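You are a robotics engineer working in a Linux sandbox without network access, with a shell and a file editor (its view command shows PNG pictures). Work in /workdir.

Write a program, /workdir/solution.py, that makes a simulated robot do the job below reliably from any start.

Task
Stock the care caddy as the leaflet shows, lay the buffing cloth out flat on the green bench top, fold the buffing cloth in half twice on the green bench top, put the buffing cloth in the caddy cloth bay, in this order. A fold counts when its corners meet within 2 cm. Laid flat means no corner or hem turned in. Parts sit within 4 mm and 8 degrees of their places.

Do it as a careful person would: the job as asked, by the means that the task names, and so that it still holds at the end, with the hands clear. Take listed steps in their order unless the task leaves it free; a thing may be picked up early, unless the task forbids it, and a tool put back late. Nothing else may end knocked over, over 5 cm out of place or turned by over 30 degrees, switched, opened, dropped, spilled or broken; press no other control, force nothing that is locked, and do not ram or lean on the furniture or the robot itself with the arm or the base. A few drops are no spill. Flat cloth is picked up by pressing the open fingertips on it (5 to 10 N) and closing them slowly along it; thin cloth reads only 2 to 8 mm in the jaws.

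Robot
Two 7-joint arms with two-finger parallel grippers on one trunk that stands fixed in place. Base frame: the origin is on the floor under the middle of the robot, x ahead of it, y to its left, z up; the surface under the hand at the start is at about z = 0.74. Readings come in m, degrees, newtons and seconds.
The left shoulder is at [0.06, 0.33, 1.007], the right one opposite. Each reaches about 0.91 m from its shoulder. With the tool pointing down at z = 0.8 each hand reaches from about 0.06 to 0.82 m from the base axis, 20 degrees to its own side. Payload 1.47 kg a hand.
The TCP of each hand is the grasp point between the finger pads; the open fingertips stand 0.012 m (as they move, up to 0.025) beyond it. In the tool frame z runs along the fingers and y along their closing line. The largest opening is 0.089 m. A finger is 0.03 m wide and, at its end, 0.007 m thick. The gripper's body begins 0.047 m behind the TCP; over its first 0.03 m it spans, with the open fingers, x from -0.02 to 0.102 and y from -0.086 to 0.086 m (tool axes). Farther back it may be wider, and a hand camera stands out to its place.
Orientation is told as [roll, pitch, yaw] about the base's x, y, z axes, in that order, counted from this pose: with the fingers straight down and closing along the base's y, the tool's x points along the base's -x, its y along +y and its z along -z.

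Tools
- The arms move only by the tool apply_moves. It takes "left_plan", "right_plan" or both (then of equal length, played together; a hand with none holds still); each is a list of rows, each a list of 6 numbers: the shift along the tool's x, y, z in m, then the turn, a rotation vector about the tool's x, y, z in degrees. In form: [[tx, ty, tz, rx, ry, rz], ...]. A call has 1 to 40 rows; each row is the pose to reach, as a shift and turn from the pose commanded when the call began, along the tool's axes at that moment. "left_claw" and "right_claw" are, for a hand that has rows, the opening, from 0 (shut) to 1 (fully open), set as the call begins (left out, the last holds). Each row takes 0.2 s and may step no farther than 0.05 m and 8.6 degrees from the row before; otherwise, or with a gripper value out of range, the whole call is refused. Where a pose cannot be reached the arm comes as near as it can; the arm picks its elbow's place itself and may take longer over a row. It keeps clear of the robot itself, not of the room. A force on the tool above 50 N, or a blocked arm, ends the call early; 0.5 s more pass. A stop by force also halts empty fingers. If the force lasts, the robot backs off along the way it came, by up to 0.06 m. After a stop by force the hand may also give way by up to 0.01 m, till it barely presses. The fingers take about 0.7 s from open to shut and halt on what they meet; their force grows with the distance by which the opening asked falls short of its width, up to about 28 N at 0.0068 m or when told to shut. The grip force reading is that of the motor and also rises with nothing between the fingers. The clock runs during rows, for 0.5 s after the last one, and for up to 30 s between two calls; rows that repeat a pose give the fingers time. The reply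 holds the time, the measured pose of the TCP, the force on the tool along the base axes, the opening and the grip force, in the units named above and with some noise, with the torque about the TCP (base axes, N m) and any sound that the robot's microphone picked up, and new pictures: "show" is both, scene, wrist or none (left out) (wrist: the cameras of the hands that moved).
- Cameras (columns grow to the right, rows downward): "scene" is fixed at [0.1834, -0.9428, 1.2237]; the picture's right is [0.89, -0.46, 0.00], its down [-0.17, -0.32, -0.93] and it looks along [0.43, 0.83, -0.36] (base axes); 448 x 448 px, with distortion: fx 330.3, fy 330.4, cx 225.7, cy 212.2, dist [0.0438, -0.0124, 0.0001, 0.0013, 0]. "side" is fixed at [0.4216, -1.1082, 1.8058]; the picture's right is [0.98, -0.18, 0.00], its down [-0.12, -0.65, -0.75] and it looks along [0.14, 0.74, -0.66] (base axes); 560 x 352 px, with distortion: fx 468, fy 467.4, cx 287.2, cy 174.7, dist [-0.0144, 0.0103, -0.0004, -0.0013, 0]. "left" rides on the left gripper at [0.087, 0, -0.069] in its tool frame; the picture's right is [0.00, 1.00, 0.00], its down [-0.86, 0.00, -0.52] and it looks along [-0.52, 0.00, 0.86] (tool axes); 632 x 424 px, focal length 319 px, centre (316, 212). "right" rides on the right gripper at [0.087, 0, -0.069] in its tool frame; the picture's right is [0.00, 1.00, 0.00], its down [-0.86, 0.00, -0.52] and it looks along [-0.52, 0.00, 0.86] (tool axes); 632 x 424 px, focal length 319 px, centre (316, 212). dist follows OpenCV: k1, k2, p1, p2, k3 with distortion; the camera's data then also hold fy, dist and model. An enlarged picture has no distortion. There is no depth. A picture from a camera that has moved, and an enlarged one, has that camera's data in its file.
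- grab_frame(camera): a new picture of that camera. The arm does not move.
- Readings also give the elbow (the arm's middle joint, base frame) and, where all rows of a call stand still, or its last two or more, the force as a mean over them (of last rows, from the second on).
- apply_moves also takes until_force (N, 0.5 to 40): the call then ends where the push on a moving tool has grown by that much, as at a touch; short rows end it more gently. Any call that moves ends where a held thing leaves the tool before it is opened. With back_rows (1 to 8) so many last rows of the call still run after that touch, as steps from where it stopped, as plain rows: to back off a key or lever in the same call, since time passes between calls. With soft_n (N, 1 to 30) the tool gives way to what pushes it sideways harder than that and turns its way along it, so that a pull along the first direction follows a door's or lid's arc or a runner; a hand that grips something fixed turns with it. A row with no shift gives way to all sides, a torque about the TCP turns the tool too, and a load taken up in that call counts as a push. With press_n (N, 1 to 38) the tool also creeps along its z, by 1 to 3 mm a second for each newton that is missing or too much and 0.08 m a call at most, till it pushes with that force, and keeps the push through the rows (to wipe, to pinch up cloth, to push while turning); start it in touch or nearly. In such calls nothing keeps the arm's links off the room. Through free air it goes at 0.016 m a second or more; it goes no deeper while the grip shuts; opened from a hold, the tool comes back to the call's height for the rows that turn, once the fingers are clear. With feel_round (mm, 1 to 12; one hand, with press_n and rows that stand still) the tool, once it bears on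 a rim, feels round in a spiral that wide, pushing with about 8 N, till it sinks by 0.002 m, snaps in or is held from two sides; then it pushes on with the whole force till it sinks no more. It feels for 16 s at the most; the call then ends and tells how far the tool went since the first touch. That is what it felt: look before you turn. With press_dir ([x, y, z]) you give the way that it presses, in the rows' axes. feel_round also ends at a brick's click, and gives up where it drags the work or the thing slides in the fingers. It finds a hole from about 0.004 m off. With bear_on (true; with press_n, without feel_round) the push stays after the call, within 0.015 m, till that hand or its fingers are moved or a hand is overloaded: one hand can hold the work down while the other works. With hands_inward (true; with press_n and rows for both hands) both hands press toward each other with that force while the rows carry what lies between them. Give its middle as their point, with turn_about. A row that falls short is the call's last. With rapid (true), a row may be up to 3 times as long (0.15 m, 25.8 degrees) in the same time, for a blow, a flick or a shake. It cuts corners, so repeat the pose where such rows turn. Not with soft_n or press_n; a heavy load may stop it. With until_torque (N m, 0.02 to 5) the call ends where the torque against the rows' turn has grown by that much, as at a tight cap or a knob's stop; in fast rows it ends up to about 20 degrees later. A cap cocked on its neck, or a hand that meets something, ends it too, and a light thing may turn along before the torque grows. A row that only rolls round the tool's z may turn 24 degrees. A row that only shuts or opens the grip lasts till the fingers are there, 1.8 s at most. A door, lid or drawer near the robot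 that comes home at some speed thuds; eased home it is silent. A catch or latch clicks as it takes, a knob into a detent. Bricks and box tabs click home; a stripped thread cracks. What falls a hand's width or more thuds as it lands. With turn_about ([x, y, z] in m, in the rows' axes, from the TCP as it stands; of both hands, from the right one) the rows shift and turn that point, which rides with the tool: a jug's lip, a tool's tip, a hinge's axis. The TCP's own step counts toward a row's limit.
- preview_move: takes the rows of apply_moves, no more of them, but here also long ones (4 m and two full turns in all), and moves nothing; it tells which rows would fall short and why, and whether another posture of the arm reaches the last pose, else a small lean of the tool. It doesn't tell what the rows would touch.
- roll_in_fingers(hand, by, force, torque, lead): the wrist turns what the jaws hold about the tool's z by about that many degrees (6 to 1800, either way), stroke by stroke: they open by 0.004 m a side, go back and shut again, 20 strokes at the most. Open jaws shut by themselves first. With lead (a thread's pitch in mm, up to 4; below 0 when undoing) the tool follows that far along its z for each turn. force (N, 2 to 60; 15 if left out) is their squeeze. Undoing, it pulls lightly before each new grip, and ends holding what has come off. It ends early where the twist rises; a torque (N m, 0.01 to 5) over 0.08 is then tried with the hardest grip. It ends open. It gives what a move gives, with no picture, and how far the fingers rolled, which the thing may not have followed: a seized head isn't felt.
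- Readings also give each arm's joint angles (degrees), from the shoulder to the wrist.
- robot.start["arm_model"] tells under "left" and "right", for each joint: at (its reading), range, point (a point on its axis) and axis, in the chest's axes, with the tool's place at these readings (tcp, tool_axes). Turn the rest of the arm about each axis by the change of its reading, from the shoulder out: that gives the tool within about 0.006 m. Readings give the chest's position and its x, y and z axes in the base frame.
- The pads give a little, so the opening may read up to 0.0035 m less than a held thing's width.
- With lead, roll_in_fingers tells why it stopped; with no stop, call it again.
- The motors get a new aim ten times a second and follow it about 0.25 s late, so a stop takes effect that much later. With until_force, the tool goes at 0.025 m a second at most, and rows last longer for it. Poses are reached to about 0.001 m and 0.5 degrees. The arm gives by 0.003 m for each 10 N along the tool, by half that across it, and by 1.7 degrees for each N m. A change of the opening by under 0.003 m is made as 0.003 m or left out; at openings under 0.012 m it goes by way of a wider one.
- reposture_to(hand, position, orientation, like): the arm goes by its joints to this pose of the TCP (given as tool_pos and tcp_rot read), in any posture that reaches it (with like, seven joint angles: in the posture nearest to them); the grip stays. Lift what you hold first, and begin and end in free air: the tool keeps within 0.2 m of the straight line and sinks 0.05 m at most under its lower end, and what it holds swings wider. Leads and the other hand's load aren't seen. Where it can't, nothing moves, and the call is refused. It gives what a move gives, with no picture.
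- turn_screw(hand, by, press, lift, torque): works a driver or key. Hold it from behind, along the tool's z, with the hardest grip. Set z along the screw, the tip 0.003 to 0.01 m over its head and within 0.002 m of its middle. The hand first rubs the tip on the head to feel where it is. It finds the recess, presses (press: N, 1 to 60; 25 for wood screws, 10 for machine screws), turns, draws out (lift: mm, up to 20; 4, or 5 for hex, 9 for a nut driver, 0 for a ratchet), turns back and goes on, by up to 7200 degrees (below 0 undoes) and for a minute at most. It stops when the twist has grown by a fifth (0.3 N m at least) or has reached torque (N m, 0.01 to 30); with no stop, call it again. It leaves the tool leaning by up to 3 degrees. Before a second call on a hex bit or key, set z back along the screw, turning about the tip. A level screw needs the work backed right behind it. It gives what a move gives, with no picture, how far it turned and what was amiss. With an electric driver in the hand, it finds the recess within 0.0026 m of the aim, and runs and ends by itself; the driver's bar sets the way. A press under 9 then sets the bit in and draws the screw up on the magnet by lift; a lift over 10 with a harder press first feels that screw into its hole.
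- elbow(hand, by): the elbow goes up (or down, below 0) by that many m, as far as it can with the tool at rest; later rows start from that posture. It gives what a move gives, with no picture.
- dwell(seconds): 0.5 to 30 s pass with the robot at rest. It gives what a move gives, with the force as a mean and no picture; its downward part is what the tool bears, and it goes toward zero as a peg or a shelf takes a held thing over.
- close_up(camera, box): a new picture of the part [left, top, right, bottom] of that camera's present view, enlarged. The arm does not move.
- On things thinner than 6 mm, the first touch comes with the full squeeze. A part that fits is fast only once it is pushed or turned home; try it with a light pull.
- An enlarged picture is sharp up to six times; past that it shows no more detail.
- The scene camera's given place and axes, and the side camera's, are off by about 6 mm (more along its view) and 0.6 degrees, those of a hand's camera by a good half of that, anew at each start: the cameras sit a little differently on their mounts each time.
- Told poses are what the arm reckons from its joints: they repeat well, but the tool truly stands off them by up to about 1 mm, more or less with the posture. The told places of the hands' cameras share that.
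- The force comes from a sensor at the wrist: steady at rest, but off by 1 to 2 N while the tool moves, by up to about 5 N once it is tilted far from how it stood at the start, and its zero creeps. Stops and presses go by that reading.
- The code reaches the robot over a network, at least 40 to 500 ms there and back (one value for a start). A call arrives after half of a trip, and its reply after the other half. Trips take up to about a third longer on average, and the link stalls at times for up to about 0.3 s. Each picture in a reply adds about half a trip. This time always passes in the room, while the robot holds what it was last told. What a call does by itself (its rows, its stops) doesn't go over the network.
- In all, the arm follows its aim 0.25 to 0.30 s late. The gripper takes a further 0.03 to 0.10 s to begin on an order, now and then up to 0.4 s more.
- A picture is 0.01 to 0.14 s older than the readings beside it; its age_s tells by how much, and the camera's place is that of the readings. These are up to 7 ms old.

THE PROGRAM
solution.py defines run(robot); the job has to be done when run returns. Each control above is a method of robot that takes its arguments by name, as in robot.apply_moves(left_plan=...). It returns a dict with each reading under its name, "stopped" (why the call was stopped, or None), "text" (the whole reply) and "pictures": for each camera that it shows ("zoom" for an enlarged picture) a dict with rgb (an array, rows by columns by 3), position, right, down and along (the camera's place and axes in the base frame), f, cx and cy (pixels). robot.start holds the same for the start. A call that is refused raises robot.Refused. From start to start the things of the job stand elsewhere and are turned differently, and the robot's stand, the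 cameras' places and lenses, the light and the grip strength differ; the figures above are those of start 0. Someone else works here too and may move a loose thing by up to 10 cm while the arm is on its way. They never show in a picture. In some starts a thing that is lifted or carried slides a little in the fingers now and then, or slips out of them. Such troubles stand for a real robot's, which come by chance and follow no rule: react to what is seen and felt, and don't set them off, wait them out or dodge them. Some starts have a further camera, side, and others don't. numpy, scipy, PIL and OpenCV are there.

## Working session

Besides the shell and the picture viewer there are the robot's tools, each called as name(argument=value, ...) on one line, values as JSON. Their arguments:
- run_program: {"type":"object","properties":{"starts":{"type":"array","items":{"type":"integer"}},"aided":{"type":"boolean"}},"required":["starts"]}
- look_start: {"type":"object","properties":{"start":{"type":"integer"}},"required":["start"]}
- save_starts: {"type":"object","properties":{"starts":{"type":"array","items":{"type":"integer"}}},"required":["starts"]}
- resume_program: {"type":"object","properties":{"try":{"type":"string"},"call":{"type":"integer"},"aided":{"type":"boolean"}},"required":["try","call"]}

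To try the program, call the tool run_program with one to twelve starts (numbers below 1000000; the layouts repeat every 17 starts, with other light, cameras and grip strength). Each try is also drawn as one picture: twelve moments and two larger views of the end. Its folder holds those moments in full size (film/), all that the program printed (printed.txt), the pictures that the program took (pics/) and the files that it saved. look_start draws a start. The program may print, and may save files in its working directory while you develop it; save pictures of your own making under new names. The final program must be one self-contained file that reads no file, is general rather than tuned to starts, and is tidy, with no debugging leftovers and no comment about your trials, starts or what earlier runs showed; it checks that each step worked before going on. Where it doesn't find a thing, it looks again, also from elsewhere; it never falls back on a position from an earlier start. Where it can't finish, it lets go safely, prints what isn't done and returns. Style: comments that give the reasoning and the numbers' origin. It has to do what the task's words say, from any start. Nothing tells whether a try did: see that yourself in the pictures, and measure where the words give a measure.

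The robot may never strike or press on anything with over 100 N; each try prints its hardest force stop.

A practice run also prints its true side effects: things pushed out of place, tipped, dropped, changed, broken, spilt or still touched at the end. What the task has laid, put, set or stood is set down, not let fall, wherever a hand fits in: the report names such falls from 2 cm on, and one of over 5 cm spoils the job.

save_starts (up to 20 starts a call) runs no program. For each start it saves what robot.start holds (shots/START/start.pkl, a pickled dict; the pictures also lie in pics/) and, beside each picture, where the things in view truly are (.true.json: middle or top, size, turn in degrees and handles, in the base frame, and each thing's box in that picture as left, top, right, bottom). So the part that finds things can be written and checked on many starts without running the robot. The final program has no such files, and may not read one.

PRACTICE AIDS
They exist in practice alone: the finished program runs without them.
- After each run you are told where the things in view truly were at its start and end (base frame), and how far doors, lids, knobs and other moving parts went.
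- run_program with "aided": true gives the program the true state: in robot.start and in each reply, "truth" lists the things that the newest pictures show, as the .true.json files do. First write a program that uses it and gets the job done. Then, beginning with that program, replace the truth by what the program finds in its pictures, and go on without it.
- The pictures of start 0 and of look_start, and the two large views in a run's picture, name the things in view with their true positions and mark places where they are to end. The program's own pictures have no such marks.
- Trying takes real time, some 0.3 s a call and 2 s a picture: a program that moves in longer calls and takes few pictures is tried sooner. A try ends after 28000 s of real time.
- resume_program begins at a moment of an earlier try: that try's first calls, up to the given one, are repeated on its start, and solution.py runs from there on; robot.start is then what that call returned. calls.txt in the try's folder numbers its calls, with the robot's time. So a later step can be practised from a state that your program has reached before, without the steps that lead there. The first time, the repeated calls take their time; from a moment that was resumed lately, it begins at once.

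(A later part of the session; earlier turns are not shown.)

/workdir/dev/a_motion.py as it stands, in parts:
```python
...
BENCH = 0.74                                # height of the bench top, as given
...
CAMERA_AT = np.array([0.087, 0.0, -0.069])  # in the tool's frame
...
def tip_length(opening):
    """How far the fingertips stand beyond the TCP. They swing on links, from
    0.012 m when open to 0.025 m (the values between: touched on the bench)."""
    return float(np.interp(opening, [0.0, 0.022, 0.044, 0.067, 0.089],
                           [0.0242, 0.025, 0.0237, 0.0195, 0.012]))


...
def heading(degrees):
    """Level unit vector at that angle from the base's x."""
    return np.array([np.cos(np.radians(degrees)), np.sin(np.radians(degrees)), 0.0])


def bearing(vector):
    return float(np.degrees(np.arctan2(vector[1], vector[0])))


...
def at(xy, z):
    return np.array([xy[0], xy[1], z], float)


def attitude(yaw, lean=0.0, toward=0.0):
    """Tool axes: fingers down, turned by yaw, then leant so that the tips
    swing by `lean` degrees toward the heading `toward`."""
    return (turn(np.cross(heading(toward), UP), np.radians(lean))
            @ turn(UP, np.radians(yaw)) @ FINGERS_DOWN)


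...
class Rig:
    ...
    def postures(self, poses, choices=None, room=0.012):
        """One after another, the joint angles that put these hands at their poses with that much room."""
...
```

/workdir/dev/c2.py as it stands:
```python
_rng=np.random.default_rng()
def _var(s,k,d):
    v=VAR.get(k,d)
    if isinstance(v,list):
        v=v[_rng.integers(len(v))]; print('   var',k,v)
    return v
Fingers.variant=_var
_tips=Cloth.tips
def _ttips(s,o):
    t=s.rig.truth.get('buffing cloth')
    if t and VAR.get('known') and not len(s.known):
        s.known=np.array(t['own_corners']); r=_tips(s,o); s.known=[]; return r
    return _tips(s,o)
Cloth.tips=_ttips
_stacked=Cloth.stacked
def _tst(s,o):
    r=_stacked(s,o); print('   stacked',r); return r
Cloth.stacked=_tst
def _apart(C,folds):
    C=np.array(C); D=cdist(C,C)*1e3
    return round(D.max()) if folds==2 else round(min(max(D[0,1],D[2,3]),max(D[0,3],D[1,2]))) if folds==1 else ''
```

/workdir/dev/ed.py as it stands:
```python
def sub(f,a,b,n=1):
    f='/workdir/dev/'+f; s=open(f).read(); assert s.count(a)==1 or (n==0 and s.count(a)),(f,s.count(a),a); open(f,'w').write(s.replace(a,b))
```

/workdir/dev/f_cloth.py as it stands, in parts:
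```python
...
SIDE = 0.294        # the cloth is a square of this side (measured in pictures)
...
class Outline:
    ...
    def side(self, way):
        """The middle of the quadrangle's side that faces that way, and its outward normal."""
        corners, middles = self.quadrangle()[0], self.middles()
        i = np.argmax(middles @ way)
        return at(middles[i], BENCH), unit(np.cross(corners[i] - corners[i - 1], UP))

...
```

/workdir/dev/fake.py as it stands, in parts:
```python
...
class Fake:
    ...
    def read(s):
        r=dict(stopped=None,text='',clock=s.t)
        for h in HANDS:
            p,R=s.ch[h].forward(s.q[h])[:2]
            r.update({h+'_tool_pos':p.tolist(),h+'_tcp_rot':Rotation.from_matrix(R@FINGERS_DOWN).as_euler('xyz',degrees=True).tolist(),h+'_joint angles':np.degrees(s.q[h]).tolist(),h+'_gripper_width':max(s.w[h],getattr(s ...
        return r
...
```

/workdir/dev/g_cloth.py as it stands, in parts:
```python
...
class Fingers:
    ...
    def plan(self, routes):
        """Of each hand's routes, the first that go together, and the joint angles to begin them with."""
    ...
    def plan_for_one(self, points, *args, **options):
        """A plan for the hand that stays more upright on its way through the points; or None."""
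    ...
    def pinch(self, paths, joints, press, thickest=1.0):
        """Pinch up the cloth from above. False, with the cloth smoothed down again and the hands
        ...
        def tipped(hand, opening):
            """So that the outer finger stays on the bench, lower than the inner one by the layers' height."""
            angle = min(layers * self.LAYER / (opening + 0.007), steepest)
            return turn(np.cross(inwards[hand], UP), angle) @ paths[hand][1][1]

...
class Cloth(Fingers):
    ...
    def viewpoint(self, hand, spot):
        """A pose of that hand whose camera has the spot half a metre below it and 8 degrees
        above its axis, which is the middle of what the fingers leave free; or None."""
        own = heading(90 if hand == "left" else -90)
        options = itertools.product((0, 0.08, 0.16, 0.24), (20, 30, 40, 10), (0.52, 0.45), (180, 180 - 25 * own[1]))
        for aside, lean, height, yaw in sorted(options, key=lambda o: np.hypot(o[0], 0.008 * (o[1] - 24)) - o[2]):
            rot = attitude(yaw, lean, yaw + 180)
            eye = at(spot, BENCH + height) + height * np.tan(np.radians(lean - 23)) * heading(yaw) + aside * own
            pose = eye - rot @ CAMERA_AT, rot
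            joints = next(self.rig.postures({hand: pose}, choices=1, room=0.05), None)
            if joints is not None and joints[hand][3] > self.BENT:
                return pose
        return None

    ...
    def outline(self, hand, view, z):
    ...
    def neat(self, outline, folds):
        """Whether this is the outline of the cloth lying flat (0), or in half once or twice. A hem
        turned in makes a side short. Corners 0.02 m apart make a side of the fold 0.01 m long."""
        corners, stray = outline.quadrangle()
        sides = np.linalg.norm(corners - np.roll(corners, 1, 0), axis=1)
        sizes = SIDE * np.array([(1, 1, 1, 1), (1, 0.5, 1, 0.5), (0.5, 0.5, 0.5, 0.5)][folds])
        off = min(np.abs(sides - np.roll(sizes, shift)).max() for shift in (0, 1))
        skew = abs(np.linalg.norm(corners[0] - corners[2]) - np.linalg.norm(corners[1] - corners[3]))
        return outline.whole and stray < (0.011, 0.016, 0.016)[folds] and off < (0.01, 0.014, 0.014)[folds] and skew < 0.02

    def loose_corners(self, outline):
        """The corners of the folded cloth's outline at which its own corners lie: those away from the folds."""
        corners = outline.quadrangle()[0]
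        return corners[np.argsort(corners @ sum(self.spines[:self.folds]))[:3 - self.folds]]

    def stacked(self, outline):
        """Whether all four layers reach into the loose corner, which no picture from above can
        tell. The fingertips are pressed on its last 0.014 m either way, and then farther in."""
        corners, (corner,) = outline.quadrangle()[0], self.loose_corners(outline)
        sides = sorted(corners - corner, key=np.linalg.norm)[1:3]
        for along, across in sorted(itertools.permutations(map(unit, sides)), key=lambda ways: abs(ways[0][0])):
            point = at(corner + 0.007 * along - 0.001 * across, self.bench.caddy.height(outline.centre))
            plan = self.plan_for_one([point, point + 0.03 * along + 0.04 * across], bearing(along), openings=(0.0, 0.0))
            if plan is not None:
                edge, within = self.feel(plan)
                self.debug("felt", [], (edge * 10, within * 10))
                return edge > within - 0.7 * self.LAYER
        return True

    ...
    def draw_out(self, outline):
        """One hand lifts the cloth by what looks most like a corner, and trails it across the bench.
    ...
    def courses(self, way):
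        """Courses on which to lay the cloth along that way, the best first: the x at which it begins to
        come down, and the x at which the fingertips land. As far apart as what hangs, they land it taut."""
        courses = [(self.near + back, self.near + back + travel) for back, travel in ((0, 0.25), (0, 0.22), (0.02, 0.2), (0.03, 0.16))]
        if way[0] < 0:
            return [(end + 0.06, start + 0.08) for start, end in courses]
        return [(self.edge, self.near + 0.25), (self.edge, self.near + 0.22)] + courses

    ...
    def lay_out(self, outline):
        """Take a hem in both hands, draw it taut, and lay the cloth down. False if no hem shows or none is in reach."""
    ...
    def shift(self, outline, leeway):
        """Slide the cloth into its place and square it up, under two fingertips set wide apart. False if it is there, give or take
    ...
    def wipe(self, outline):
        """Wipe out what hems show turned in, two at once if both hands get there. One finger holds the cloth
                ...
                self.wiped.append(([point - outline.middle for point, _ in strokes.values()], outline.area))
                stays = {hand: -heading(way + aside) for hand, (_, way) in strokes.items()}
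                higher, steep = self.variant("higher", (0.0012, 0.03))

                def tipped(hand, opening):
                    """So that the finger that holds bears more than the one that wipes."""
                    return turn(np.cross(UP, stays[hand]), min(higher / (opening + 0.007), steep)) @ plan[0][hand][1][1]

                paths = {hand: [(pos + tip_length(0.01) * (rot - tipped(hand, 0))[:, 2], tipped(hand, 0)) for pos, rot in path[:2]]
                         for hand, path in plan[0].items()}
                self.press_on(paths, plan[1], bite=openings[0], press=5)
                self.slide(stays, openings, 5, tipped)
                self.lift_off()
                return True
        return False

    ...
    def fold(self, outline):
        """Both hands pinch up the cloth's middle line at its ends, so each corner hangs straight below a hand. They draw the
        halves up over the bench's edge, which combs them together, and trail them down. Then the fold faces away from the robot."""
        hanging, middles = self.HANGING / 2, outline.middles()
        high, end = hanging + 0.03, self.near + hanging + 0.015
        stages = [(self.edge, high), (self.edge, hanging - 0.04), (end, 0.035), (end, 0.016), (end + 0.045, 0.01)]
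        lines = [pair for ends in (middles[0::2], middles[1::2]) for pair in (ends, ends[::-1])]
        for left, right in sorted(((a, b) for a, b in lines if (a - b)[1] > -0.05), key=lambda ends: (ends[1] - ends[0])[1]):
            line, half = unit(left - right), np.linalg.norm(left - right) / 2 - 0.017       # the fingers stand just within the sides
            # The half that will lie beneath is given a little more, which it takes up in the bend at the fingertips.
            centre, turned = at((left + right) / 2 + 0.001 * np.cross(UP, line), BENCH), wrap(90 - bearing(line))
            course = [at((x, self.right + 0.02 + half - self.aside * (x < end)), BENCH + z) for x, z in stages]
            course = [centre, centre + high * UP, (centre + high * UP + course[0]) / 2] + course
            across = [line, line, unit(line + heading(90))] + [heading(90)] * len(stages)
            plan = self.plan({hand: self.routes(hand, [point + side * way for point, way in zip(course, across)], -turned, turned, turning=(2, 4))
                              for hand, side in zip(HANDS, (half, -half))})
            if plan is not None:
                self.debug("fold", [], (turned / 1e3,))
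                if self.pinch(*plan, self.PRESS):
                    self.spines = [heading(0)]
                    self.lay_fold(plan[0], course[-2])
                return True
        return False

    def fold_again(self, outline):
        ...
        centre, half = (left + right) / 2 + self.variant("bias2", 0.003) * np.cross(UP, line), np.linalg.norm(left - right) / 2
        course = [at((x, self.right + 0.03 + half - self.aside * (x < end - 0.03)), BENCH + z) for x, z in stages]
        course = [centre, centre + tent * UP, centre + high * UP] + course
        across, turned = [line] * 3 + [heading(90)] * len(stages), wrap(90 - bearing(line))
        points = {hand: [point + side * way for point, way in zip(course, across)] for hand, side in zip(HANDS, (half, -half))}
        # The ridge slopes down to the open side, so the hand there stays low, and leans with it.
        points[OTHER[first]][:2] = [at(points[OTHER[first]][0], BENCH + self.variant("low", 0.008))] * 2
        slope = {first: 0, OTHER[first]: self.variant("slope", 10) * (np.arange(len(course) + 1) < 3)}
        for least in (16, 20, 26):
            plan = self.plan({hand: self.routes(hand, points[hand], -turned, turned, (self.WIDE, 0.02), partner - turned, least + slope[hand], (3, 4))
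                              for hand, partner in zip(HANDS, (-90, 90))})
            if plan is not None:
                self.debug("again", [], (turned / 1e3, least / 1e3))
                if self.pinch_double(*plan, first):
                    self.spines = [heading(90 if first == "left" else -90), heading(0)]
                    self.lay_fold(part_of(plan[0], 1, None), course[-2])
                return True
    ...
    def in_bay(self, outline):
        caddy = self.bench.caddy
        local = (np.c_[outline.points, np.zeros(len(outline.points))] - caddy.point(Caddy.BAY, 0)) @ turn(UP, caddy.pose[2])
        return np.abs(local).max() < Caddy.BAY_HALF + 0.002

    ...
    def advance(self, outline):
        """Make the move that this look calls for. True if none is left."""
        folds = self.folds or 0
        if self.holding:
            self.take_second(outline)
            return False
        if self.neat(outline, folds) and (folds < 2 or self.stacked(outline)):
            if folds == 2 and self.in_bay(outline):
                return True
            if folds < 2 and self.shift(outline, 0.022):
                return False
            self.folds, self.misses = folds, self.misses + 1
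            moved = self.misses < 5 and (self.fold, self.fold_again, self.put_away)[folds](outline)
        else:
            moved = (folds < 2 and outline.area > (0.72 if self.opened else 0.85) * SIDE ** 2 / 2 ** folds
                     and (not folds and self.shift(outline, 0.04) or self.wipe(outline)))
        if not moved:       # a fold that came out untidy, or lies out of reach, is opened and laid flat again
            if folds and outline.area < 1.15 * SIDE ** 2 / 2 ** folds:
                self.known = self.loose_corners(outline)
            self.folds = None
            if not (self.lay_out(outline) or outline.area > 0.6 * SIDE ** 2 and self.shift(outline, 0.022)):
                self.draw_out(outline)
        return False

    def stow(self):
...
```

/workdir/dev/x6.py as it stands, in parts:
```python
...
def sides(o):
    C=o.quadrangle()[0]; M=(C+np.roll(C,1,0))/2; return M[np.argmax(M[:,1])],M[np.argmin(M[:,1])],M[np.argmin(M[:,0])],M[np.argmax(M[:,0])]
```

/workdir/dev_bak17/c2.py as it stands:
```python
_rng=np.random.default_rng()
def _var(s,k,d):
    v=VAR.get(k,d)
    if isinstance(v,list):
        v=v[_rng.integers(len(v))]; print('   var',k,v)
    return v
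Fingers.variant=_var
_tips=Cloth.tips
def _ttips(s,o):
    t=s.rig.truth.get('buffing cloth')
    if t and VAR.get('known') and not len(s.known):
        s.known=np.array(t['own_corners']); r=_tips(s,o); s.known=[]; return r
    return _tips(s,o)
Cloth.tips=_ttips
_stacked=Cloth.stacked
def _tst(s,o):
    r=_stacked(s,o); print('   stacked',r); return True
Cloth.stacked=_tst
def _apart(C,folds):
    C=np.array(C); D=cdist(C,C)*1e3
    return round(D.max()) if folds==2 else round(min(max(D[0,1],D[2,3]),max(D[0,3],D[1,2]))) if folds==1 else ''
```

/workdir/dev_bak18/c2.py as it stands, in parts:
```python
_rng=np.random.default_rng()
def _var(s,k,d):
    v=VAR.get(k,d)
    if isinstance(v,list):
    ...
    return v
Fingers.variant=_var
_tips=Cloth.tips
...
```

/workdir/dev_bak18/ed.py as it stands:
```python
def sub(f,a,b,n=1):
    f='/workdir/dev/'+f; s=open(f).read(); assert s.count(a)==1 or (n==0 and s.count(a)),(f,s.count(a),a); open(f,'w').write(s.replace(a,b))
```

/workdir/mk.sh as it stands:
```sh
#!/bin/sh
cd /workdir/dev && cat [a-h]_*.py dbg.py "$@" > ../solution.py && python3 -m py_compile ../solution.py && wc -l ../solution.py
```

```bash
cd /workdir/dev && python3 - <<'E'
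exec(open('/workdir/dev/ed.py').read())
f='g_cloth.py'
sub(f,'''        own = heading(90 if hand == "left" else -90)
        options = itertools.product((0, 0.08, 0.16, 0.24), (20, 30, 40, 10), (0.52, 0.45), (180, 180 - 25 * own[1]))
        for aside, lean, height, yaw in sorted(options, key=lambda o: np.hypot(o[0], 0.008 * (o[1] - 24)) - o[2]):
            rot = attitude(yaw, lean, yaw + 180)
            eye = at(spot, BENCH + height) + height * np.tan(np.radians(lean - 23)) * heading(yaw) + aside * own
            pose = eye - rot @ CAMERA_AT, rot
            joints = next(self.rig.postures({hand: pose}, choices=1, room=0.05), None)
''','''        own = -1 if hand == "left" else 1
        options = itertools.product((0, 0.08, 0.16, 0.24), (20, 30, 40, 10), (0.52, 0.45), 180 + own * np.array([0, 25, 50]))
        options = sorted(options, key=lambda o: np.hypot(o[0], 0.008 * (o[1] - 24)) - o[2])
        # The robot itself keeps a hand's camera farther from the other forearm than the model does.
        for room, (aside, lean, height, yaw) in itertools.product((0.09, 0.05), options):
            rot = attitude(yaw, lean, yaw + 180)
            eye = at(spot, BENCH + height) + height * np.tan(np.radians(lean - 23)) * heading(yaw) + aside * heading(yaw + 90 * own)
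            pose = eye - rot @ CAMERA_AT, rot
            joints = next(self.rig.postures({hand: pose}, choices=1, room=room), None)
''')
sub(f,'''                paths = {hand: [(pos + tip_length(0.01) * (rot - tipped(hand, 0))[:, 2], tipped(hand, 0)) for pos, rot in path[:2]]
                         for hand, path in plan[0].items()}
''','''                paths = {hand: [above, (pos + tip_length(0.01) * (rot - tipped(hand, 0))[:, 2], tipped(hand, 0))]
                         for hand, (above, (pos, rot), _) in plan[0].items()}
''')
sub(f,'''                if self.pinch(*plan, self.PRESS):
                    self.spines = [heading(0)]''','''                # A pleat that props the jaws open has taken in more on one side.
                if self.pinch(*plan, self.PRESS, thickest=self.SINGLE + 0.001 if self.misses < 3 else 1.0):
                    self.spines = [heading(0)]''')
sub(f,'''        return [(self.edge, self.near + 0.25), (self.edge, self.near + 0.22)] + courses''','''        return [(self.edge, self.near + 0.24), (self.edge, self.near + 0.21)] + courses''')
sub(f,'''        return outline.whole and stray < (0.011, 0.016, 0.016)[folds] and off < (0.01, 0.014, 0.014)[folds] and skew < 0.02
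''','''        if folds == 2 and self.in_bay(outline):     # the bite at its fold leaves a hump, which draws that side in
            return outline.whole and 0.1 < sides.min() and sides.max() < SIDE / 2 + 0.016 and stray < 0.025
        return outline.whole and stray < (0.011, 0.016, 0.016)[folds] and off < (0.01, 0.014, 0.014)[folds] and skew < 0.02
''')
sub(f,'''            plan = self.plan_for_one([point, point + 0.03 * along + 0.04 * across], bearing(along), openings=(0.0, 0.0))''','''            plan = self.plan_for_one([point, point + 0.045 * along + 0.055 * across], bearing(along), openings=(0.0, 0.0))''')
sub(f,'''        else:
            moved = (folds < 2 and outline.area > (0.72 if self.opened else 0.85) * SIDE ** 2 / 2 ** folds
                     and (not folds and self.shift(outline, 0.04) or self.wipe(outline)))
        if not moved:       # a fold that came out untidy, or lies out of reach, is opened and laid flat again
            if folds and outline.area < 1.15 * SIDE ** 2 / 2 ** folds:
                self.known = self.loose_corners(outline)
            self.folds = None
            if not (self.lay_out(outline) or outline.area > 0.6 * SIDE ** 2 and self.shift(outline, 0.022)):
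                self.draw_out(outline)
''','''        else:
            moved = (not folds and outline.area > (0.72 if self.opened else 0.85) * SIDE ** 2
                     and (self.shift(outline, 0.03 if outline.whole else 0.005) or self.wipe(outline)))
        if not moved:       # a fold that came out untidy, or lies out of reach, is opened and laid flat again
            if folds and outline.area < 1.15 * SIDE ** 2 / 2 ** folds:
                self.known = self.loose_corners(outline)
            self.folds = None
            if folds or not (self.lay_out(outline) or outline.area > 0.6 * SIDE ** 2 and self.shift(outline, 0.022)):
                self.draw_out(outline)
''')
E
cd .. && ./mk.sh && W=f A="[0,16]" timeout 500 python3 dev/t_plan.py 7 10 12 2>&1 | cut -c1-250 > /tmp/a.txt & cd /workdir; sleep 3; W=f A="[0,16]" timeout 500 python3 dev/t_plan.py 15 0 1 2>&1 | cut -c1-250 > /tmp/b.txt; wait; cat /tmp/a.txt /tmp/b.txt
```

```text
2945 ../solution.py

start 7 0.278 0.114 [ 0.745 -0.06  -0.007]
  fold1 view r [ 0.02 -0.1 ]  fold [0]   l:yaw270 ln0 sw-39 r:yaw270 ln0 sw-0   l:yaw270 ln0 sw-28 r:yaw270 ln0 sw-1 -> True cpu1.4 sim28 rep1
  turn view r [ 0.02 -0.1 ]  shift [-90] -> True cpu0.7 sim23 rep0
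  fold2 view r [ 0.08 -0.03]  again [0, 16]   r:yaw90 ln16 sw-1   l:yaw270 ln26 sw-24   l:yaw270 ln16 sw-36 r:yaw90 ln16 sw1 -> True cpu1.6 sim48 rep3
  felt view r [-0.04 -0.05] FELT -> True cpu0.6 sim25 rep0
  bay view r [-0.04 -0.05]  away [0, 0]   r:yaw270 ln2 sw-1   r:yaw270 ln0 sw5 -> True cpu0.7 sim39 rep1
  felt view r [ 0.03 -0.  ] FELT -> True cpu0.4 sim21 rep1
  fold1 view r [ 0.03 -0.  ]  fold [-16]   l:yaw286 ln0 sw-57 r:yaw286 ln0 sw0   l:yaw270 ln0 sw-42 r:yaw270 ln0 sw0 -> True cpu1.1 sim34 rep2
  turn view r [ 0.02 -0.1 ]  shift [-98] -> True cpu0.6 sim23 rep0
  fold2 view r [ 0.08 -0.03]  again [-8, 16]   r:yaw98 ln16 sw-1   l:yaw278 ln26 sw-44   l:yaw270 ln16 sw-51 r:yaw90 ln16 sw2 -> True cpu1.3 sim46 rep2
  felt view r [ 0.06 -0.06] FELT -> True cpu0.6 sim24 rep0
  bay view r [ 0.06 -0.06]  away [0, 16]   r:yaw286 ln2 sw-1   r:yaw270 ln0 sw6 -> True cpu0.9 sim39 rep1
  felt view r [ 0.03 -0.  ] FELT -> True cpu0.4 sim21 rep1
start 10 0.428 0.014 [ 0.885 -0.14   0.232]
  fold1 view r [-0.06 -0.03]  fold [0]   l:yaw270 ln0 sw-53 r:yaw270 ln0 sw-0   l:yaw270 ln0 sw-50 r:yaw270 ln0 sw-0 -> True cpu1.2 sim30 rep1
  turn view r [0.02 0.02]  shift [-90] -> True cpu1.0 sim31 rep2
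  fold2 view r [-0.04 -0.05]  again [0, 16]   r:yaw90 ln16 sw-1   l:yaw270 ln26 sw-50   l:yaw270 ln16 sw-56 r:yaw90 ln16 sw0 -> True cpu1.7 sim51 rep3
  felt view r [0.02 0.01] FELT -> True cpu0.5 sim26 rep1
  bay view r [0.02 0.01]  away [0, 0]   r:yaw270 ln2 sw-6   r:yaw270 ln0 sw-1 -> True cpu2.1 sim37 rep0
  felt view r [ 0.03 -0.  ] FELT -> True cpu0.5 sim21 rep1
  fold1 view r [ 0.03 -0.  ]  fold [-16]   l:yaw286 ln0 sw-46 r:yaw286 ln0 sw-0   l:yaw270 ln0 sw-40 r:yaw270 ln0 sw1 -> True cpu0.9 sim34 rep2
  turn view r [0.02 0.02]  shift [-98] -> True cpu1.0 sim31 rep2
  fold2 view r [-0.04 -0.05]  again [-8, 16]   r:yaw98 ln16 sw-1   l:yaw278 ln26 sw-52   l:yaw270 ln16 sw-58 r:yaw90 ln16 sw1 -> True cpu1.6 sim51 rep3
  felt view r [0.02 0.02] FELT -> True cpu0.5 sim27 rep1
  bay view r [0.02 0.02]  away [0, 16]   r:yaw286 ln2 sw-0   r:yaw270 ln0 sw6 -> True cpu2.0 sim39 rep1
  felt view r [0.03 0.  ] FELT -> True cpu0.6 sim21 rep1
start 12 0.278 0.214 [0.72  0.064 0.314]
  fold1 view r [-0.04 -0.17]  fold [0]   l:yaw270 ln0 sw-35 r:yaw270 ln0 sw0   l:yaw270 ln0 sw-28 r:yaw270 ln0 sw-0 -> True cpu2.6 sim31 rep2
  turn view r [ 0.08 -0.15]  shift [-90] -> True cpu3.0 sim30 rep2
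  fold2 view r [ 0.02 -0.1 ]  again [0, 16]   BOXED left
   BOXED left
   r:yaw90 ln26 sw-2   l:yaw270 ln26 sw-34   l:yaw270 ln16 sw-45 r:yaw90 ln16 sw4 -> True cpu2.2 sim64 rep8
  felt view r [-0.04 -0.17] FELT -> True cpu2.2 sim32 rep2
  bay view r [-0.04 -0.17]  away [9, 0]   l:yaw270 ln2 sw-39   l:yaw270 ln0 sw-58 -> True cpu2.0 sim50 rep4
  felt view r [ 0.03 -0.  ] FELT -> True cpu0.6 sim27 rep2
  fold1 view r [ 0.03 -0.  ]  fold [-16]   l:yaw286 ln0 sw-41 r:yaw286 ln0 sw-0   l:yaw270 ln0 sw-30 r:yaw270 ln0 sw1 -> True cpu1.4 sim34 rep2
  turn view r [ 0.08 -0.15]  shift [-98] -> True cpu2.8 sim31 rep2
  fold2 view r [-0.04 -0.17]  again [-8, 16]   r:yaw98 ln16 sw-1   l:yaw278 ln26 sw-33   l:yaw270 ln16 sw-42 r:yaw90 ln16 sw3 -> True cpu2.7 sim54 rep4
  felt view r [-0.04 -0.17] FELT -> True cpu1.8 sim34 rep3
  bay view r [ 0.02 -0.1 ]  away [9, 16]   l:yaw286 ln2 sw-42   l:yaw270 ln0 sw-57 -> True cpu1.9 sim51 rep4
  felt view r [ 0.03 -0.  ] FELT -> True cpu0.6 sim27 rep2

start 15 0.228 0.064 [0.654 0.028 0.105]
  fold1 view r [ 0.02 -0.1 ]  fold [0]   l:yaw270 ln0 sw-44 r:yaw270 ln0 sw0   l:yaw270 ln0 sw-37 r:yaw270 ln0 sw-1 -> True cpu1.2 sim29 rep1
  turn view r [ 0.02 -0.1 ]  shift [-90] -> True cpu0.9 sim23 rep0
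  fold2 view r [ 0.08 -0.03]  again [0, 16]   r:yaw90 ln16 sw-1   l:yaw270 ln26 sw-43   l:yaw270 ln16 sw-57 r:yaw90 ln16 sw2 -> True cpu1.1 sim47 rep2
  felt view r [-0.04 -0.05] FELT -> True cpu0.5 sim25 rep0
  bay view r [-0.04 -0.05]  away [0, 0]   r:yaw270 ln2 sw-4   r:yaw270 ln0 sw2 -> True cpu0.8 sim37 rep0
  felt view r [ 0.03 -0.  ] FELT -> True cpu0.4 sim19 rep0
  fold1 view r [ 0.03 -0.  ]  fold [-16]   l:yaw286 ln0 sw-56 r:yaw286 ln0 sw0   l:yaw270 ln0 sw-40 r:yaw270 ln0 sw-1 -> True cpu1.3 sim34 rep2
  turn view r [ 0.02 -0.1 ]  shift [-98] -> True cpu0.6 sim23 rep0
  fold2 view r [ 0.08 -0.03]  again [-8, 16]   r:yaw98 ln16 sw-1   l:yaw278 ln26 sw-41   l:yaw270 ln16 sw-52 r:yaw90 ln16 sw2 -> True cpu1.2 sim47 rep2
  felt view r [-0.04 -0.05] FELT -> True cpu0.5 sim25 rep0
  bay view r [-0.04 -0.05]  away [0, 16]   r:yaw286 ln2 sw-4   r:yaw270 ln0 sw2 -> True cpu0.8 sim37 rep0
  felt view r [ 0.03 -0.  ] FELT -> True cpu0.4 sim19 rep0
start 0 0.278 0.014 [ 0.762 -0.12   0.247]
  fold1 view r [ 0.06 -0.06]  fold [0]   l:yaw270 ln0 sw-41 r:yaw270 ln0 sw-0   l:yaw270 ln0 sw-39 r:yaw270 ln0 sw-1 -> True cpu1.3 sim31 rep2
  turn view r [-0.02 -0.1 ]  shift [-90] -> True cpu0.6 sim25 rep1
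  fold2 view r [-0.04 -0.05]  again [0, 16]   r:yaw90 ln16 sw-1   l:yaw270 ln26 sw-29   l:yaw270 ln16 sw-39 r:yaw90 ln16 sw1 -> True cpu1.1 sim47 rep2
  felt view r [-0.04 -0.05] FELT -> True cpu0.5 sim25 rep0
  bay view r [-0.04 -0.05]  away [0, 0]   r:yaw270 ln2 sw-3   r:yaw270 ln0 sw3 -> True cpu0.7 sim37 rep0
  felt view r [0.03 0.  ] FELT -> True cpu0.4 sim19 rep0
  fold1 view r [0.03 0.  ]  fold [-16]   l:yaw286 ln0 sw-38 r:yaw286 ln0 sw-2   l:yaw270 ln0 sw-27 r:yaw270 ln0 sw-3 -> True cpu1.0 sim32 rep1
  turn view r [-0.02 -0.1 ]  shift [-98] -> True cpu0.6 sim25 rep1
  fold2 view r [-0.04 -0.05]  again [-8, 16]   r:yaw98 ln16 sw-1   l:yaw278 ln26 sw-43   l:yaw270 ln16 sw-53 r:yaw90 ln16 sw1 -> True cpu1.3 sim49 rep3
  felt view r [-0.04 -0.05] FELT -> True cpu0.5 sim25 rep0
  bay view r [-0.04 -0.05]  away [0, 16]   r:yaw286 ln2 sw-3   r:yaw270 ln0 sw3 -> True cpu0.8 sim37 rep0
  felt view r [0.03 0.  ] FELT -> True cpu0.4 sim19 rep0
start 1 0.378 0.014 [ 0.827 -0.004  0.382]
  fold1 view r [-0.04 -0.05]  fold [0]   l:yaw270 ln0 sw-33 r:yaw270 ln0 sw0   l:yaw270 ln0 sw-42 r:yaw270 ln0 sw-1 -> True cpu1.4 sim35 rep4
  turn view r [-0.04 -0.05]  shift [-90] -> True cpu0.5 sim23 rep0
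  fold2 view r [0.02 0.02]  again [0, 16]   r:yaw90 ln16 sw-1   l:yaw270 ln26 sw-35   l:yaw270 ln16 sw-39 r:yaw90 ln16 sw1 -> True cpu1.3 sim48 rep3
  felt view r [0.02 0.02] FELT -> True cpu0.5 sim26 rep1
  bay view r [0.02 0.02]  away [0, 0]   r:yaw270 ln2 sw-1   r:yaw270 ln0 sw5 -> True cpu1.4 sim39 rep1
  felt view r [ 0.03 -0.  ] FELT -> True cpu0.4 sim21 rep1
  fold1 view r [ 0.03 -0.  ]  fold [-16]   l:yaw286 ln0 sw-32 r:yaw286 ln0 sw0   l:yaw270 ln0 sw-40 r:yaw270 ln0 sw0 -> True cpu1.3 sim38 rep4
  turn view r [-0.04 -0.05]  shift [-98] -> True cpu0.5 sim23 rep0
  fold2 view r [0.02 0.02]  again [-8, 16]   r:yaw98 ln16 sw-1   l:yaw278 ln26 sw-35   l:yaw270 ln16 sw-40 r:yaw90 ln16 sw1 -> True cpu1.4 sim49 rep3
  felt view r [0.02 0.02] FELT -> True cpu0.5 sim27 rep1
  bay view r [0.02 0.02]  away [0, 16]   r:yaw286 ln2 sw-0   r:yaw270 ln0 sw6 -> True cpu1.5 sim39 rep1
  felt view r [0.03 0.  ] FELT -> True cpu0.4 sim21 rep1
```

```bash
cd /workdir/dev && python3 - <<'E'
exec(open('/workdir/dev/ed.py').read())
sub('g_cloth.py','''itertools.product((0.09, 0.05), options):''','''itertools.product((0.09, 0.05) if self.holding else (0.05,), options):''')
E
cat x29.py r3.py ../vv.sh ../sh1.sh
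```

```text
SNAP=V.get('snap',()); WRIST=V.get('wrist',()); VAR.update(V)
def tc(c): return np.round(np.array(c.rig.truth['buffing cloth']['own_corners'])*1e3).astype(int).tolist()
_carry=Fingers.carry
def _stepc(c,P,step=0.02):
    if (c.folds or 0)<V.get('steps',9): return _carry(c,P,step)
    for i in range(len(next(iter(P.values())))):
        _carry(c,{h:[p[i]] for h,p in P.items()},step)
        _snap(c,f'c{i}'); print('  ',i,tc(c),[(np.round(c.fingertip(h)*1e3).tolist(),c.rig.opening(h)) for h in P])
Fingers.carry=_stepc
def go(c,b,g):
    print(V); c.folds=V.get('folds'); c.spines=[heading(V.get("spine",0))] if c.folds==1 else [heading(90),heading(0)]
    for i in range(V.get('n',3)):
        o=show(c)
        if c.advance(o): print('DONE'); return
    show(c)
_rng3=np.random.default_rng(); _carry=Stocker.carry; _dropped=set()
def _dcarry(s,g,goal):
    if g.part.key in _dropped or _rng3.uniform()>0.6: return _carry(s,g,goal)
    _dropped.add(g.part.key); rig=s.rig; play=rig.play; n=[0]
    def p(paths,**k):
        n[0]+=1
        if n[0]<2: return play(paths,**k)
        spins=rig.way(paths,lenient=True)[0]; rows=rig.rows({'right':rig.pose('right')},paths,0.03,8.,spins)['right']
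        i=_rng3.integers(max(len(rows)-1,1))
        if i: play({'right':rows[:i]},step=0.035,degrees=8.5)
        r=play({'right':rows[i:i+2]},step=0.035,degrees=8.5,grip=g.width+0.012); rig.grip('right',0)
        t=rig.call('grab_frame',camera='scene'); t=rig.truth.get(g.part.name)
        print('  DROP',g.part.key,i,len(rows),t and (t['centre'],t['tilt']),rig.opening('right'))
        return dict(r,stopped='drop')
    rig.play=p
    try: return _carry(s,g,goal)
    finally: del rig.play
Stocker.carry=_dcarry
_hunt=Bench.hunt
def _dh(s,part,last=None):
    _hunt(s,part,last); t=s.rig.truth.get(part.name)
    print(f'#{s.rig.n}  hunt',part.key,part.block().centre*1e3,'up' if part.upright() else 'lying',part.askew,round(getattr(part,'sure',0),2),t and (t['centre'],t['tilt']))
Bench.hunt=_dh
#!/bin/sh
echo "V=dict($2)" > /workdir/dev/v.py; cd /workdir; ./mk.sh quiet.py r1.py c1.py res.py v.py $1 >/dev/null
#!/bin/sh
# sh1.sh RUN/S : log and one picture with side, top and wrist views
cd /workdir; cut -c1-250 runs/$(echo $1 | sed 's,/,_start,')/log.txt | grep -v "^go\|^rt"; N=280 python3 dev/story.py $1 >/dev/null; O=v/b.png python3 dev/xs.py 4 420x280 $1:w 2>/dev/null
python3 -c "
import cv2,numpy as np
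a,b=cv2.imread('v/a.png'),cv2.imread('v/b.png'); W=max(a.shape[1],b.shape[1])
cv2.imwrite('v/a.png',np.vstack([np.pad(x,((0,0),(0,W-x.shape[1]),(0,0))) for x in (a,b)]))"
```

```bash
cd /workdir && ./vv.sh "x29.py c2.py" "steps=2,n=5,folds=1,spine=0,tent=0.075,bias2=0.004,snap=('tent','astride','shut'),wrist=('astride','shut')"
```

```text
(no output)
```

resume_program(try="103_start75", call=243, aided=true)

```text
start 75: the program ran to its end; ended at 630 s after 116 calls; force stops 0; side effects: ck cloth is still touched; picture: runs/121_start75/film.png
truly, at the start (base frame, m): guitar polish bottle middle [0.365, -0.163, 0.796], turned -120.0 degrees; lemon oil bottle middle [0.333, -0.273, 0.789], turned 77.0 degrees; fret paste tin middle [0.32, 0.146, 0.753], turned -50.0 degrees; string cleaner stick middle [0.285, -0.28, 0.78], turned -107.0 degrees; fret eraser middle [0.343, -0.029, 0.754], turned 161.0 degrees; dusting brush middle [0.342, 0.026, 0.79], turned -79.0 degrees; buffing cloth middle [0.458, 0.246, 0.763], its own corners [[0.409, 0.25, 0.741], [0.428, 0.142, 0.741], [0.392, 0.236, 0.796], [0.547, 0.356, 0.741]], 23% lying open; green bench top top [0.678, 0.135, 0.74], turned 90.0 degrees; caddy cloth bay top [0.532, -0.036, 0.746], turned 90.0 degrees; care caddy middle [0.532, -0.102, 0.757], turned -90.0 degrees; care kit leaflet middle [0.841, -0.05, 0.873], turned -89.0 degrees
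truly, at the end (base frame, m): guitar polish bottle middle [0.598, -0.23, 0.804], turned -121.0 degrees; lemon oil bottle middle [0.598, -0.162, 0.797], turned 136.0 degrees; fret paste tin middle [0.531, -0.231, 0.775], turned 43.0 degrees; string cleaner stick middle [0.536, -0.161, 0.788], turned 173.0 degrees; fret eraser middle [0.467, -0.229, 0.774], turned 90.0 degrees; dusting brush middle [0.473, -0.16, 0.798], turned -80.0 degrees; buffing cloth middle [0.511, 0.235, 0.748], its own corners [[0.543, 0.422, 0.775], [0.363, 0.231, 0.741], [0.531, 0.086, 0.773], [0.433, 0.207, 0.741]], 49% lying open; green bench top top [0.678, 0.135, 0.74], turned 90.0 degrees; caddy cloth bay top [0.532, -0.036, 0.746], turned 90.0 degrees
```

```bash
cd /workdir; ./sh1.sh 121/75
```

```text
{'steps': 2, 'n': 5, 'folds': 1, 'spine': 0, 'tent': 0.075, 'bias2': 0.004, 'snap': ('tent', 'astride', 'shut'), 'wrist': ('astride', 'shut')}
#4 t=433 LOOK folds=1 open=0.51 whole=True bay=0 neat=1 sides [149, 299, 149, 295] stray 6 mid [400, 259] truth [[329, 113, 746], [332, 108, 741], [329, 403, 741], [329, 406, 749]] 0.5 0.755 apart 9
#4 t=433 shift [58, 2, 0] [-91]
#14 t=456 LOOK folds=1 open=0.51 whole=True bay=0 neat=1 sides [298, 148, 296, 149] stray 5 mid [459, 263] truth [[310, 331, 746], [305, 328, 741], [598, 338, 741], [602, 338, 749]] 0.5 0.752 apart 9
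#14 t=456 again [-3, 16]
#24 t=475 ridge r[460, 212, 745] yaw92 ln17 sw-1 F[0.0, -0.5, 13.8] w35.0
#27 t=480 shut r[458, 209, 745] yaw92 ln16 sw-1 F[0.3, 0.2, 6.3] w8.4
    tc [[315, 312, 746], [312, 310, 741], [600, 318, 741], [603, 317, 749]]
#32 t=483 tent r[457, 204, 813] yaw92 ln16 sw-0 F[0.1, 0.0, -0.3] w7.6
#34 t=484 astride l[452, 316, 754] yaw273 ln26 sw-31 F[-0.2, 0.0, 0.1] w88.9
    tc [[339, 293, 746], [335, 290, 741], [571, 297, 741], [573, 297, 749]]
#38 t=493 shut l[452, 315, 754] yaw273 ln26 sw-30 F[-0.1, -0.1, 0.0] w4.2
    tc [[367, 308, 746], [364, 306, 741], [568, 298, 741], [549, 311, 744]]
#42 t=496 astride r[457, 206, 814] yaw93 ln16 sw-0 F[0.3, -0.2, -0.3] w50.2
    tc [[367, 308, 746], [364, 306, 741], [568, 298, 741], [549, 311, 744]]
#46 t=499 shut r[457, 206, 814] yaw93 ln16 sw-0 F[0.4, -0.3, -0.1] w3.0
    tc [[367, 307, 746], [364, 306, 741], [568, 298, 741], [549, 312, 744]]
   0 [[463, 327, 803], [465, 319, 794], [462, 344, 779], [486, 347, 826]] [([452.0, 315.0, 890.0], 0.0042), ([457.0, 206.0, 890.0], 0.003)]
   1 [[226, 280, 812], [231, 266, 797], [234, 291, 779], [246, 298, 825]] [([224.0, 264.0, 896.0], 0.0042), ([224.0, 155.0, 896.0], 0.003)]
   2 [[228, 275, 690], [231, 261, 675], [232, 285, 656], [248, 293, 700]] [([224.0, 262.0, 774.0], 0.0042), ([225.0, 155.0, 774.0], 0.003)]
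   3 [[253, 280, 684], [258, 263, 670], [252, 281, 650], [269, 292, 691]] [([279.0, 263.0, 764.0], 0.0042), ([278.0, 155.0, 764.0], 0.003)]
   4 [[334, 289, 748], [329, 275, 743], [313, 295, 746], [350, 296, 741]] [([413.0, 263.0, 760.0], 0.0042), ([413.0, 154.0, 759.0], 0.003)]
   0 [[372, 292, 747], [365, 277, 743], [350, 298, 746], [387, 298, 741]] [([443.0, 263.0, 771.0], 0.0042), ([443.0, 154.0, 771.0], 0.003)]
#60 t=510 laid l[443, 263, 771] yaw270 ln16 sw-41 F[0.0, -0.2, -0.4] w4.2 r[443, 154, 771] yaw90 ln16 sw2 F[-0.5, -0.1, -0.2] w3.0
#70 t=527 LOOK folds=2 open=0.27 whole=True bay=0 neat=0 sides [145, 151, 149, 170] stray 14 mid [409, 213] truth [[366, 292, 747], [362, 278, 743], [347, 298, 747], [383, 300, 741]] 0.28 0.761 apart 37
#73 t=534 trail [347, 298, 748] [0, 1000, 2]
#78 t=543 shut l[367, 264, 745] yaw212 ln0 sw-48 F[-0.4, -0.3, 2.8] w0.0
#80 t=552 shut l[369, 264, 744] yaw212 ln1 sw-48 F[-0.4, -0.9, 6.1] w1.9
#83 t=560 trailed l[439, 429, 756] yaw170 ln0 sw-28 F[0.0, -0.1, 0.3] w1.9
#87 t=567 LOOK folds=None open=0.49 whole=False bay=0 neat=0 sides [451, 201, 100, 285] stray 69 mid [424, 244] truth [[454, 425, 774], [496, 311, 741], [313, 138, 743], [468, 206, 741]] 0.49 0.774 apart 
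#87 t=567 drawn l[441, 429, 756] yaw170 ln0 sw-28 F[0.0, -0.1, 0.1] w1.9 [386, 361, 345] [2, 323, 303] [38, 285, 278] [45, 218, 194]
#87 t=567 join [316, 90, 742] [386]
#93 t=583 shut r[340, 128, 745] yaw295 ln10 sw-1 F[0.7, -0.4, 2.6] w6.5
#99 t=592 LOOK folds=None open=0.48 whole=False bay=0 neat=0 sides [451, 215, 97, 269] stray 58 mid [419, 249] truth [[454, 425, 770], [492, 303, 741], [319, 153, 743], [459, 206, 741]] 0.48 0.77 apart 
#99 t=592 drawn l[441, 428, 752] yaw170 ln0 sw-28 F[0.0, 0.1, 0.1] w1.9 [240, 344, 327] [30, 283, 279] [39, 218, 199]
#99 t=592 join [314, 109, 742] [240]
#105 t=608 shut r[348, 126, 743] yaw293 ln0 sw0 F[0.1, 0.0, 2.8] w6.5
#107 t=613 stretched l[311, 423, 1017] yaw192 ln0 sw-53 F[-0.1, -0.8, -0.3] w1.9 r[311, 100, 1017] yaw315 ln0 sw-0 F[0.6, 0.7, -0.7] w6.1
#109 t=619 laid r[530, 102, 757] yaw315 ln0 sw-0 F[0.2, -0.6, -0.2] w6.1
#116 t=630 LOOK folds=None open=0.48 whole=False bay=0 neat=0 sides [342, 283, 180, 260] stray 70 mid [498, 248] truth [[543, 422, 775], [363, 231, 741], [531, 86, 773], [433, 207, 741]] 0.49 0.781 apart 
```

View /workdir/v/a.png

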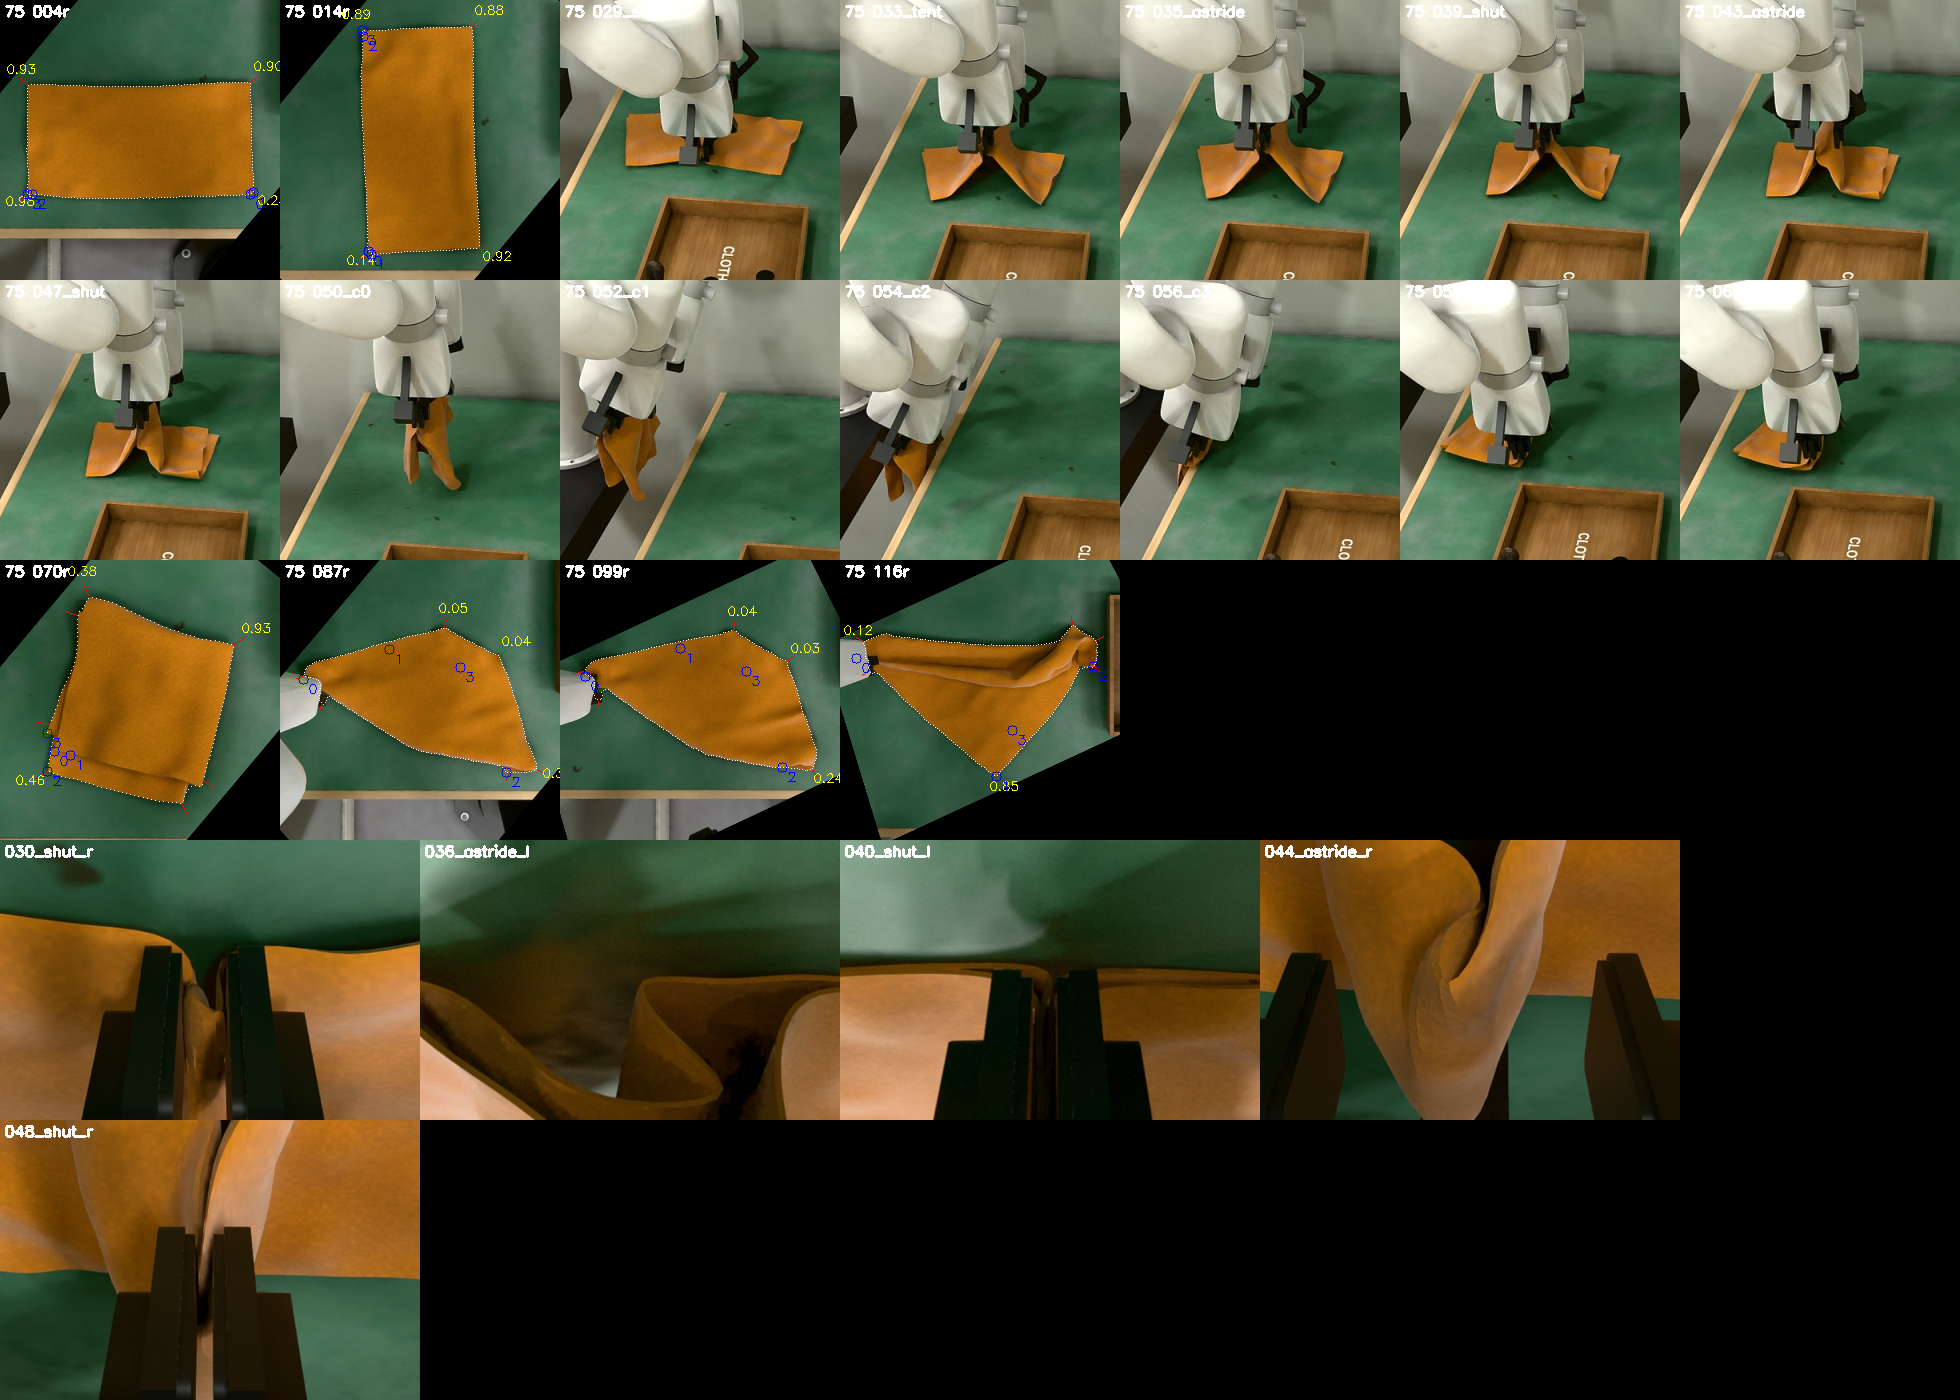

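```bash
cd /workdir/dev && sed -i 's/for least in (16, 20, 26):/for least in (16, 20, 25, 30):/' g_cloth.py && cd .. && ./mk.sh >/dev/null && for i in 0.06 0.07; do VAR="dict(inset2=$i,low=0.018,tent=0.05)" W=f A="[0]" timeout 500 python3 dev/t_plan.py 7 10 12 15 2>&1 | grep -A2 "fold2" | grep -v "felt\|bay\|--" | cut -c1-250 > /tmp/a$i.txt & done; wait; cat /tmp/a0.06.txt /tmp/a0.07.txt
```

```text
  fold2 view r [-0.04 -0.05]  again [0, 20]   r:yaw90 ln20 sw-2   l:yaw270 ln30 sw-24   l:yaw270 ln20 sw-39 r:yaw90 ln20 sw1 -> True cpu2.2 sim49 rep3
  fold2 view r [-0.06 -0.03]  again [0, 20]   r:yaw90 ln20 sw-1   l:yaw270 ln30 sw-49   l:yaw270 ln20 sw-55 r:yaw90 ln20 sw1 -> True cpu3.0 sim51 rep3
  fold2 view r [-0.04 -0.05]  again [0, 20]   BOXED left
   BOXED left
   r:yaw90 ln20 sw-1   l:yaw270 ln30 sw-34   l:yaw270 ln20 sw-48 r:yaw90 ln20 sw0 -> True cpu2.7 sim63 rep7
  fold2 view r [-0.04 -0.05]  again [0, 20]   r:yaw90 ln20 sw-2   l:yaw270 ln30 sw-43   l:yaw270 ln20 sw-59 r:yaw90 ln20 sw1 -> True cpu1.8 sim47 rep2
  fold2 view r [-0.04 -0.05]  again [0, 25]   r:yaw90 ln25 sw-3   l:yaw270 ln35 sw-32   l:yaw270 ln25 sw-40 r:yaw90 ln25 sw1 -> True cpu2.6 sim49 rep3
  fold2 view r [-0.06 -0.03]  again [0, 25]   r:yaw90 ln25 sw-2   l:yaw270 ln35 sw-47   l:yaw270 ln25 sw-52 r:yaw90 ln25 sw1 -> True cpu3.8 sim51 rep3
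  fold2 view r [-0.04 -0.05]  again [0, 25]   BOXED left
   BOXED left
   r:yaw90 ln25 sw-2   l:yaw270 ln35 sw-35   l:yaw270 ln25 sw-48 r:yaw90 ln25 sw1 -> True cpu3.6 sim65 rep8
  fold2 view r [-0.04 -0.05]  again [0, 25]   r:yaw90 ln25 sw-3   l:yaw270 ln35 sw-27   l:yaw270 ln25 sw-40 r:yaw90 ln25 sw1 -> True cpu2.6 sim47 rep2
```

```bash
cd /workdir && ./vv.sh "x29.py c2.py" "steps=2,n=2,folds=1,spine=0,tent=0.055,inset2=0.055,low=0.016,bias2=0.004,snap=('astride','shut'),wrist=('astride','shut')"
```

```text
(no output)
```

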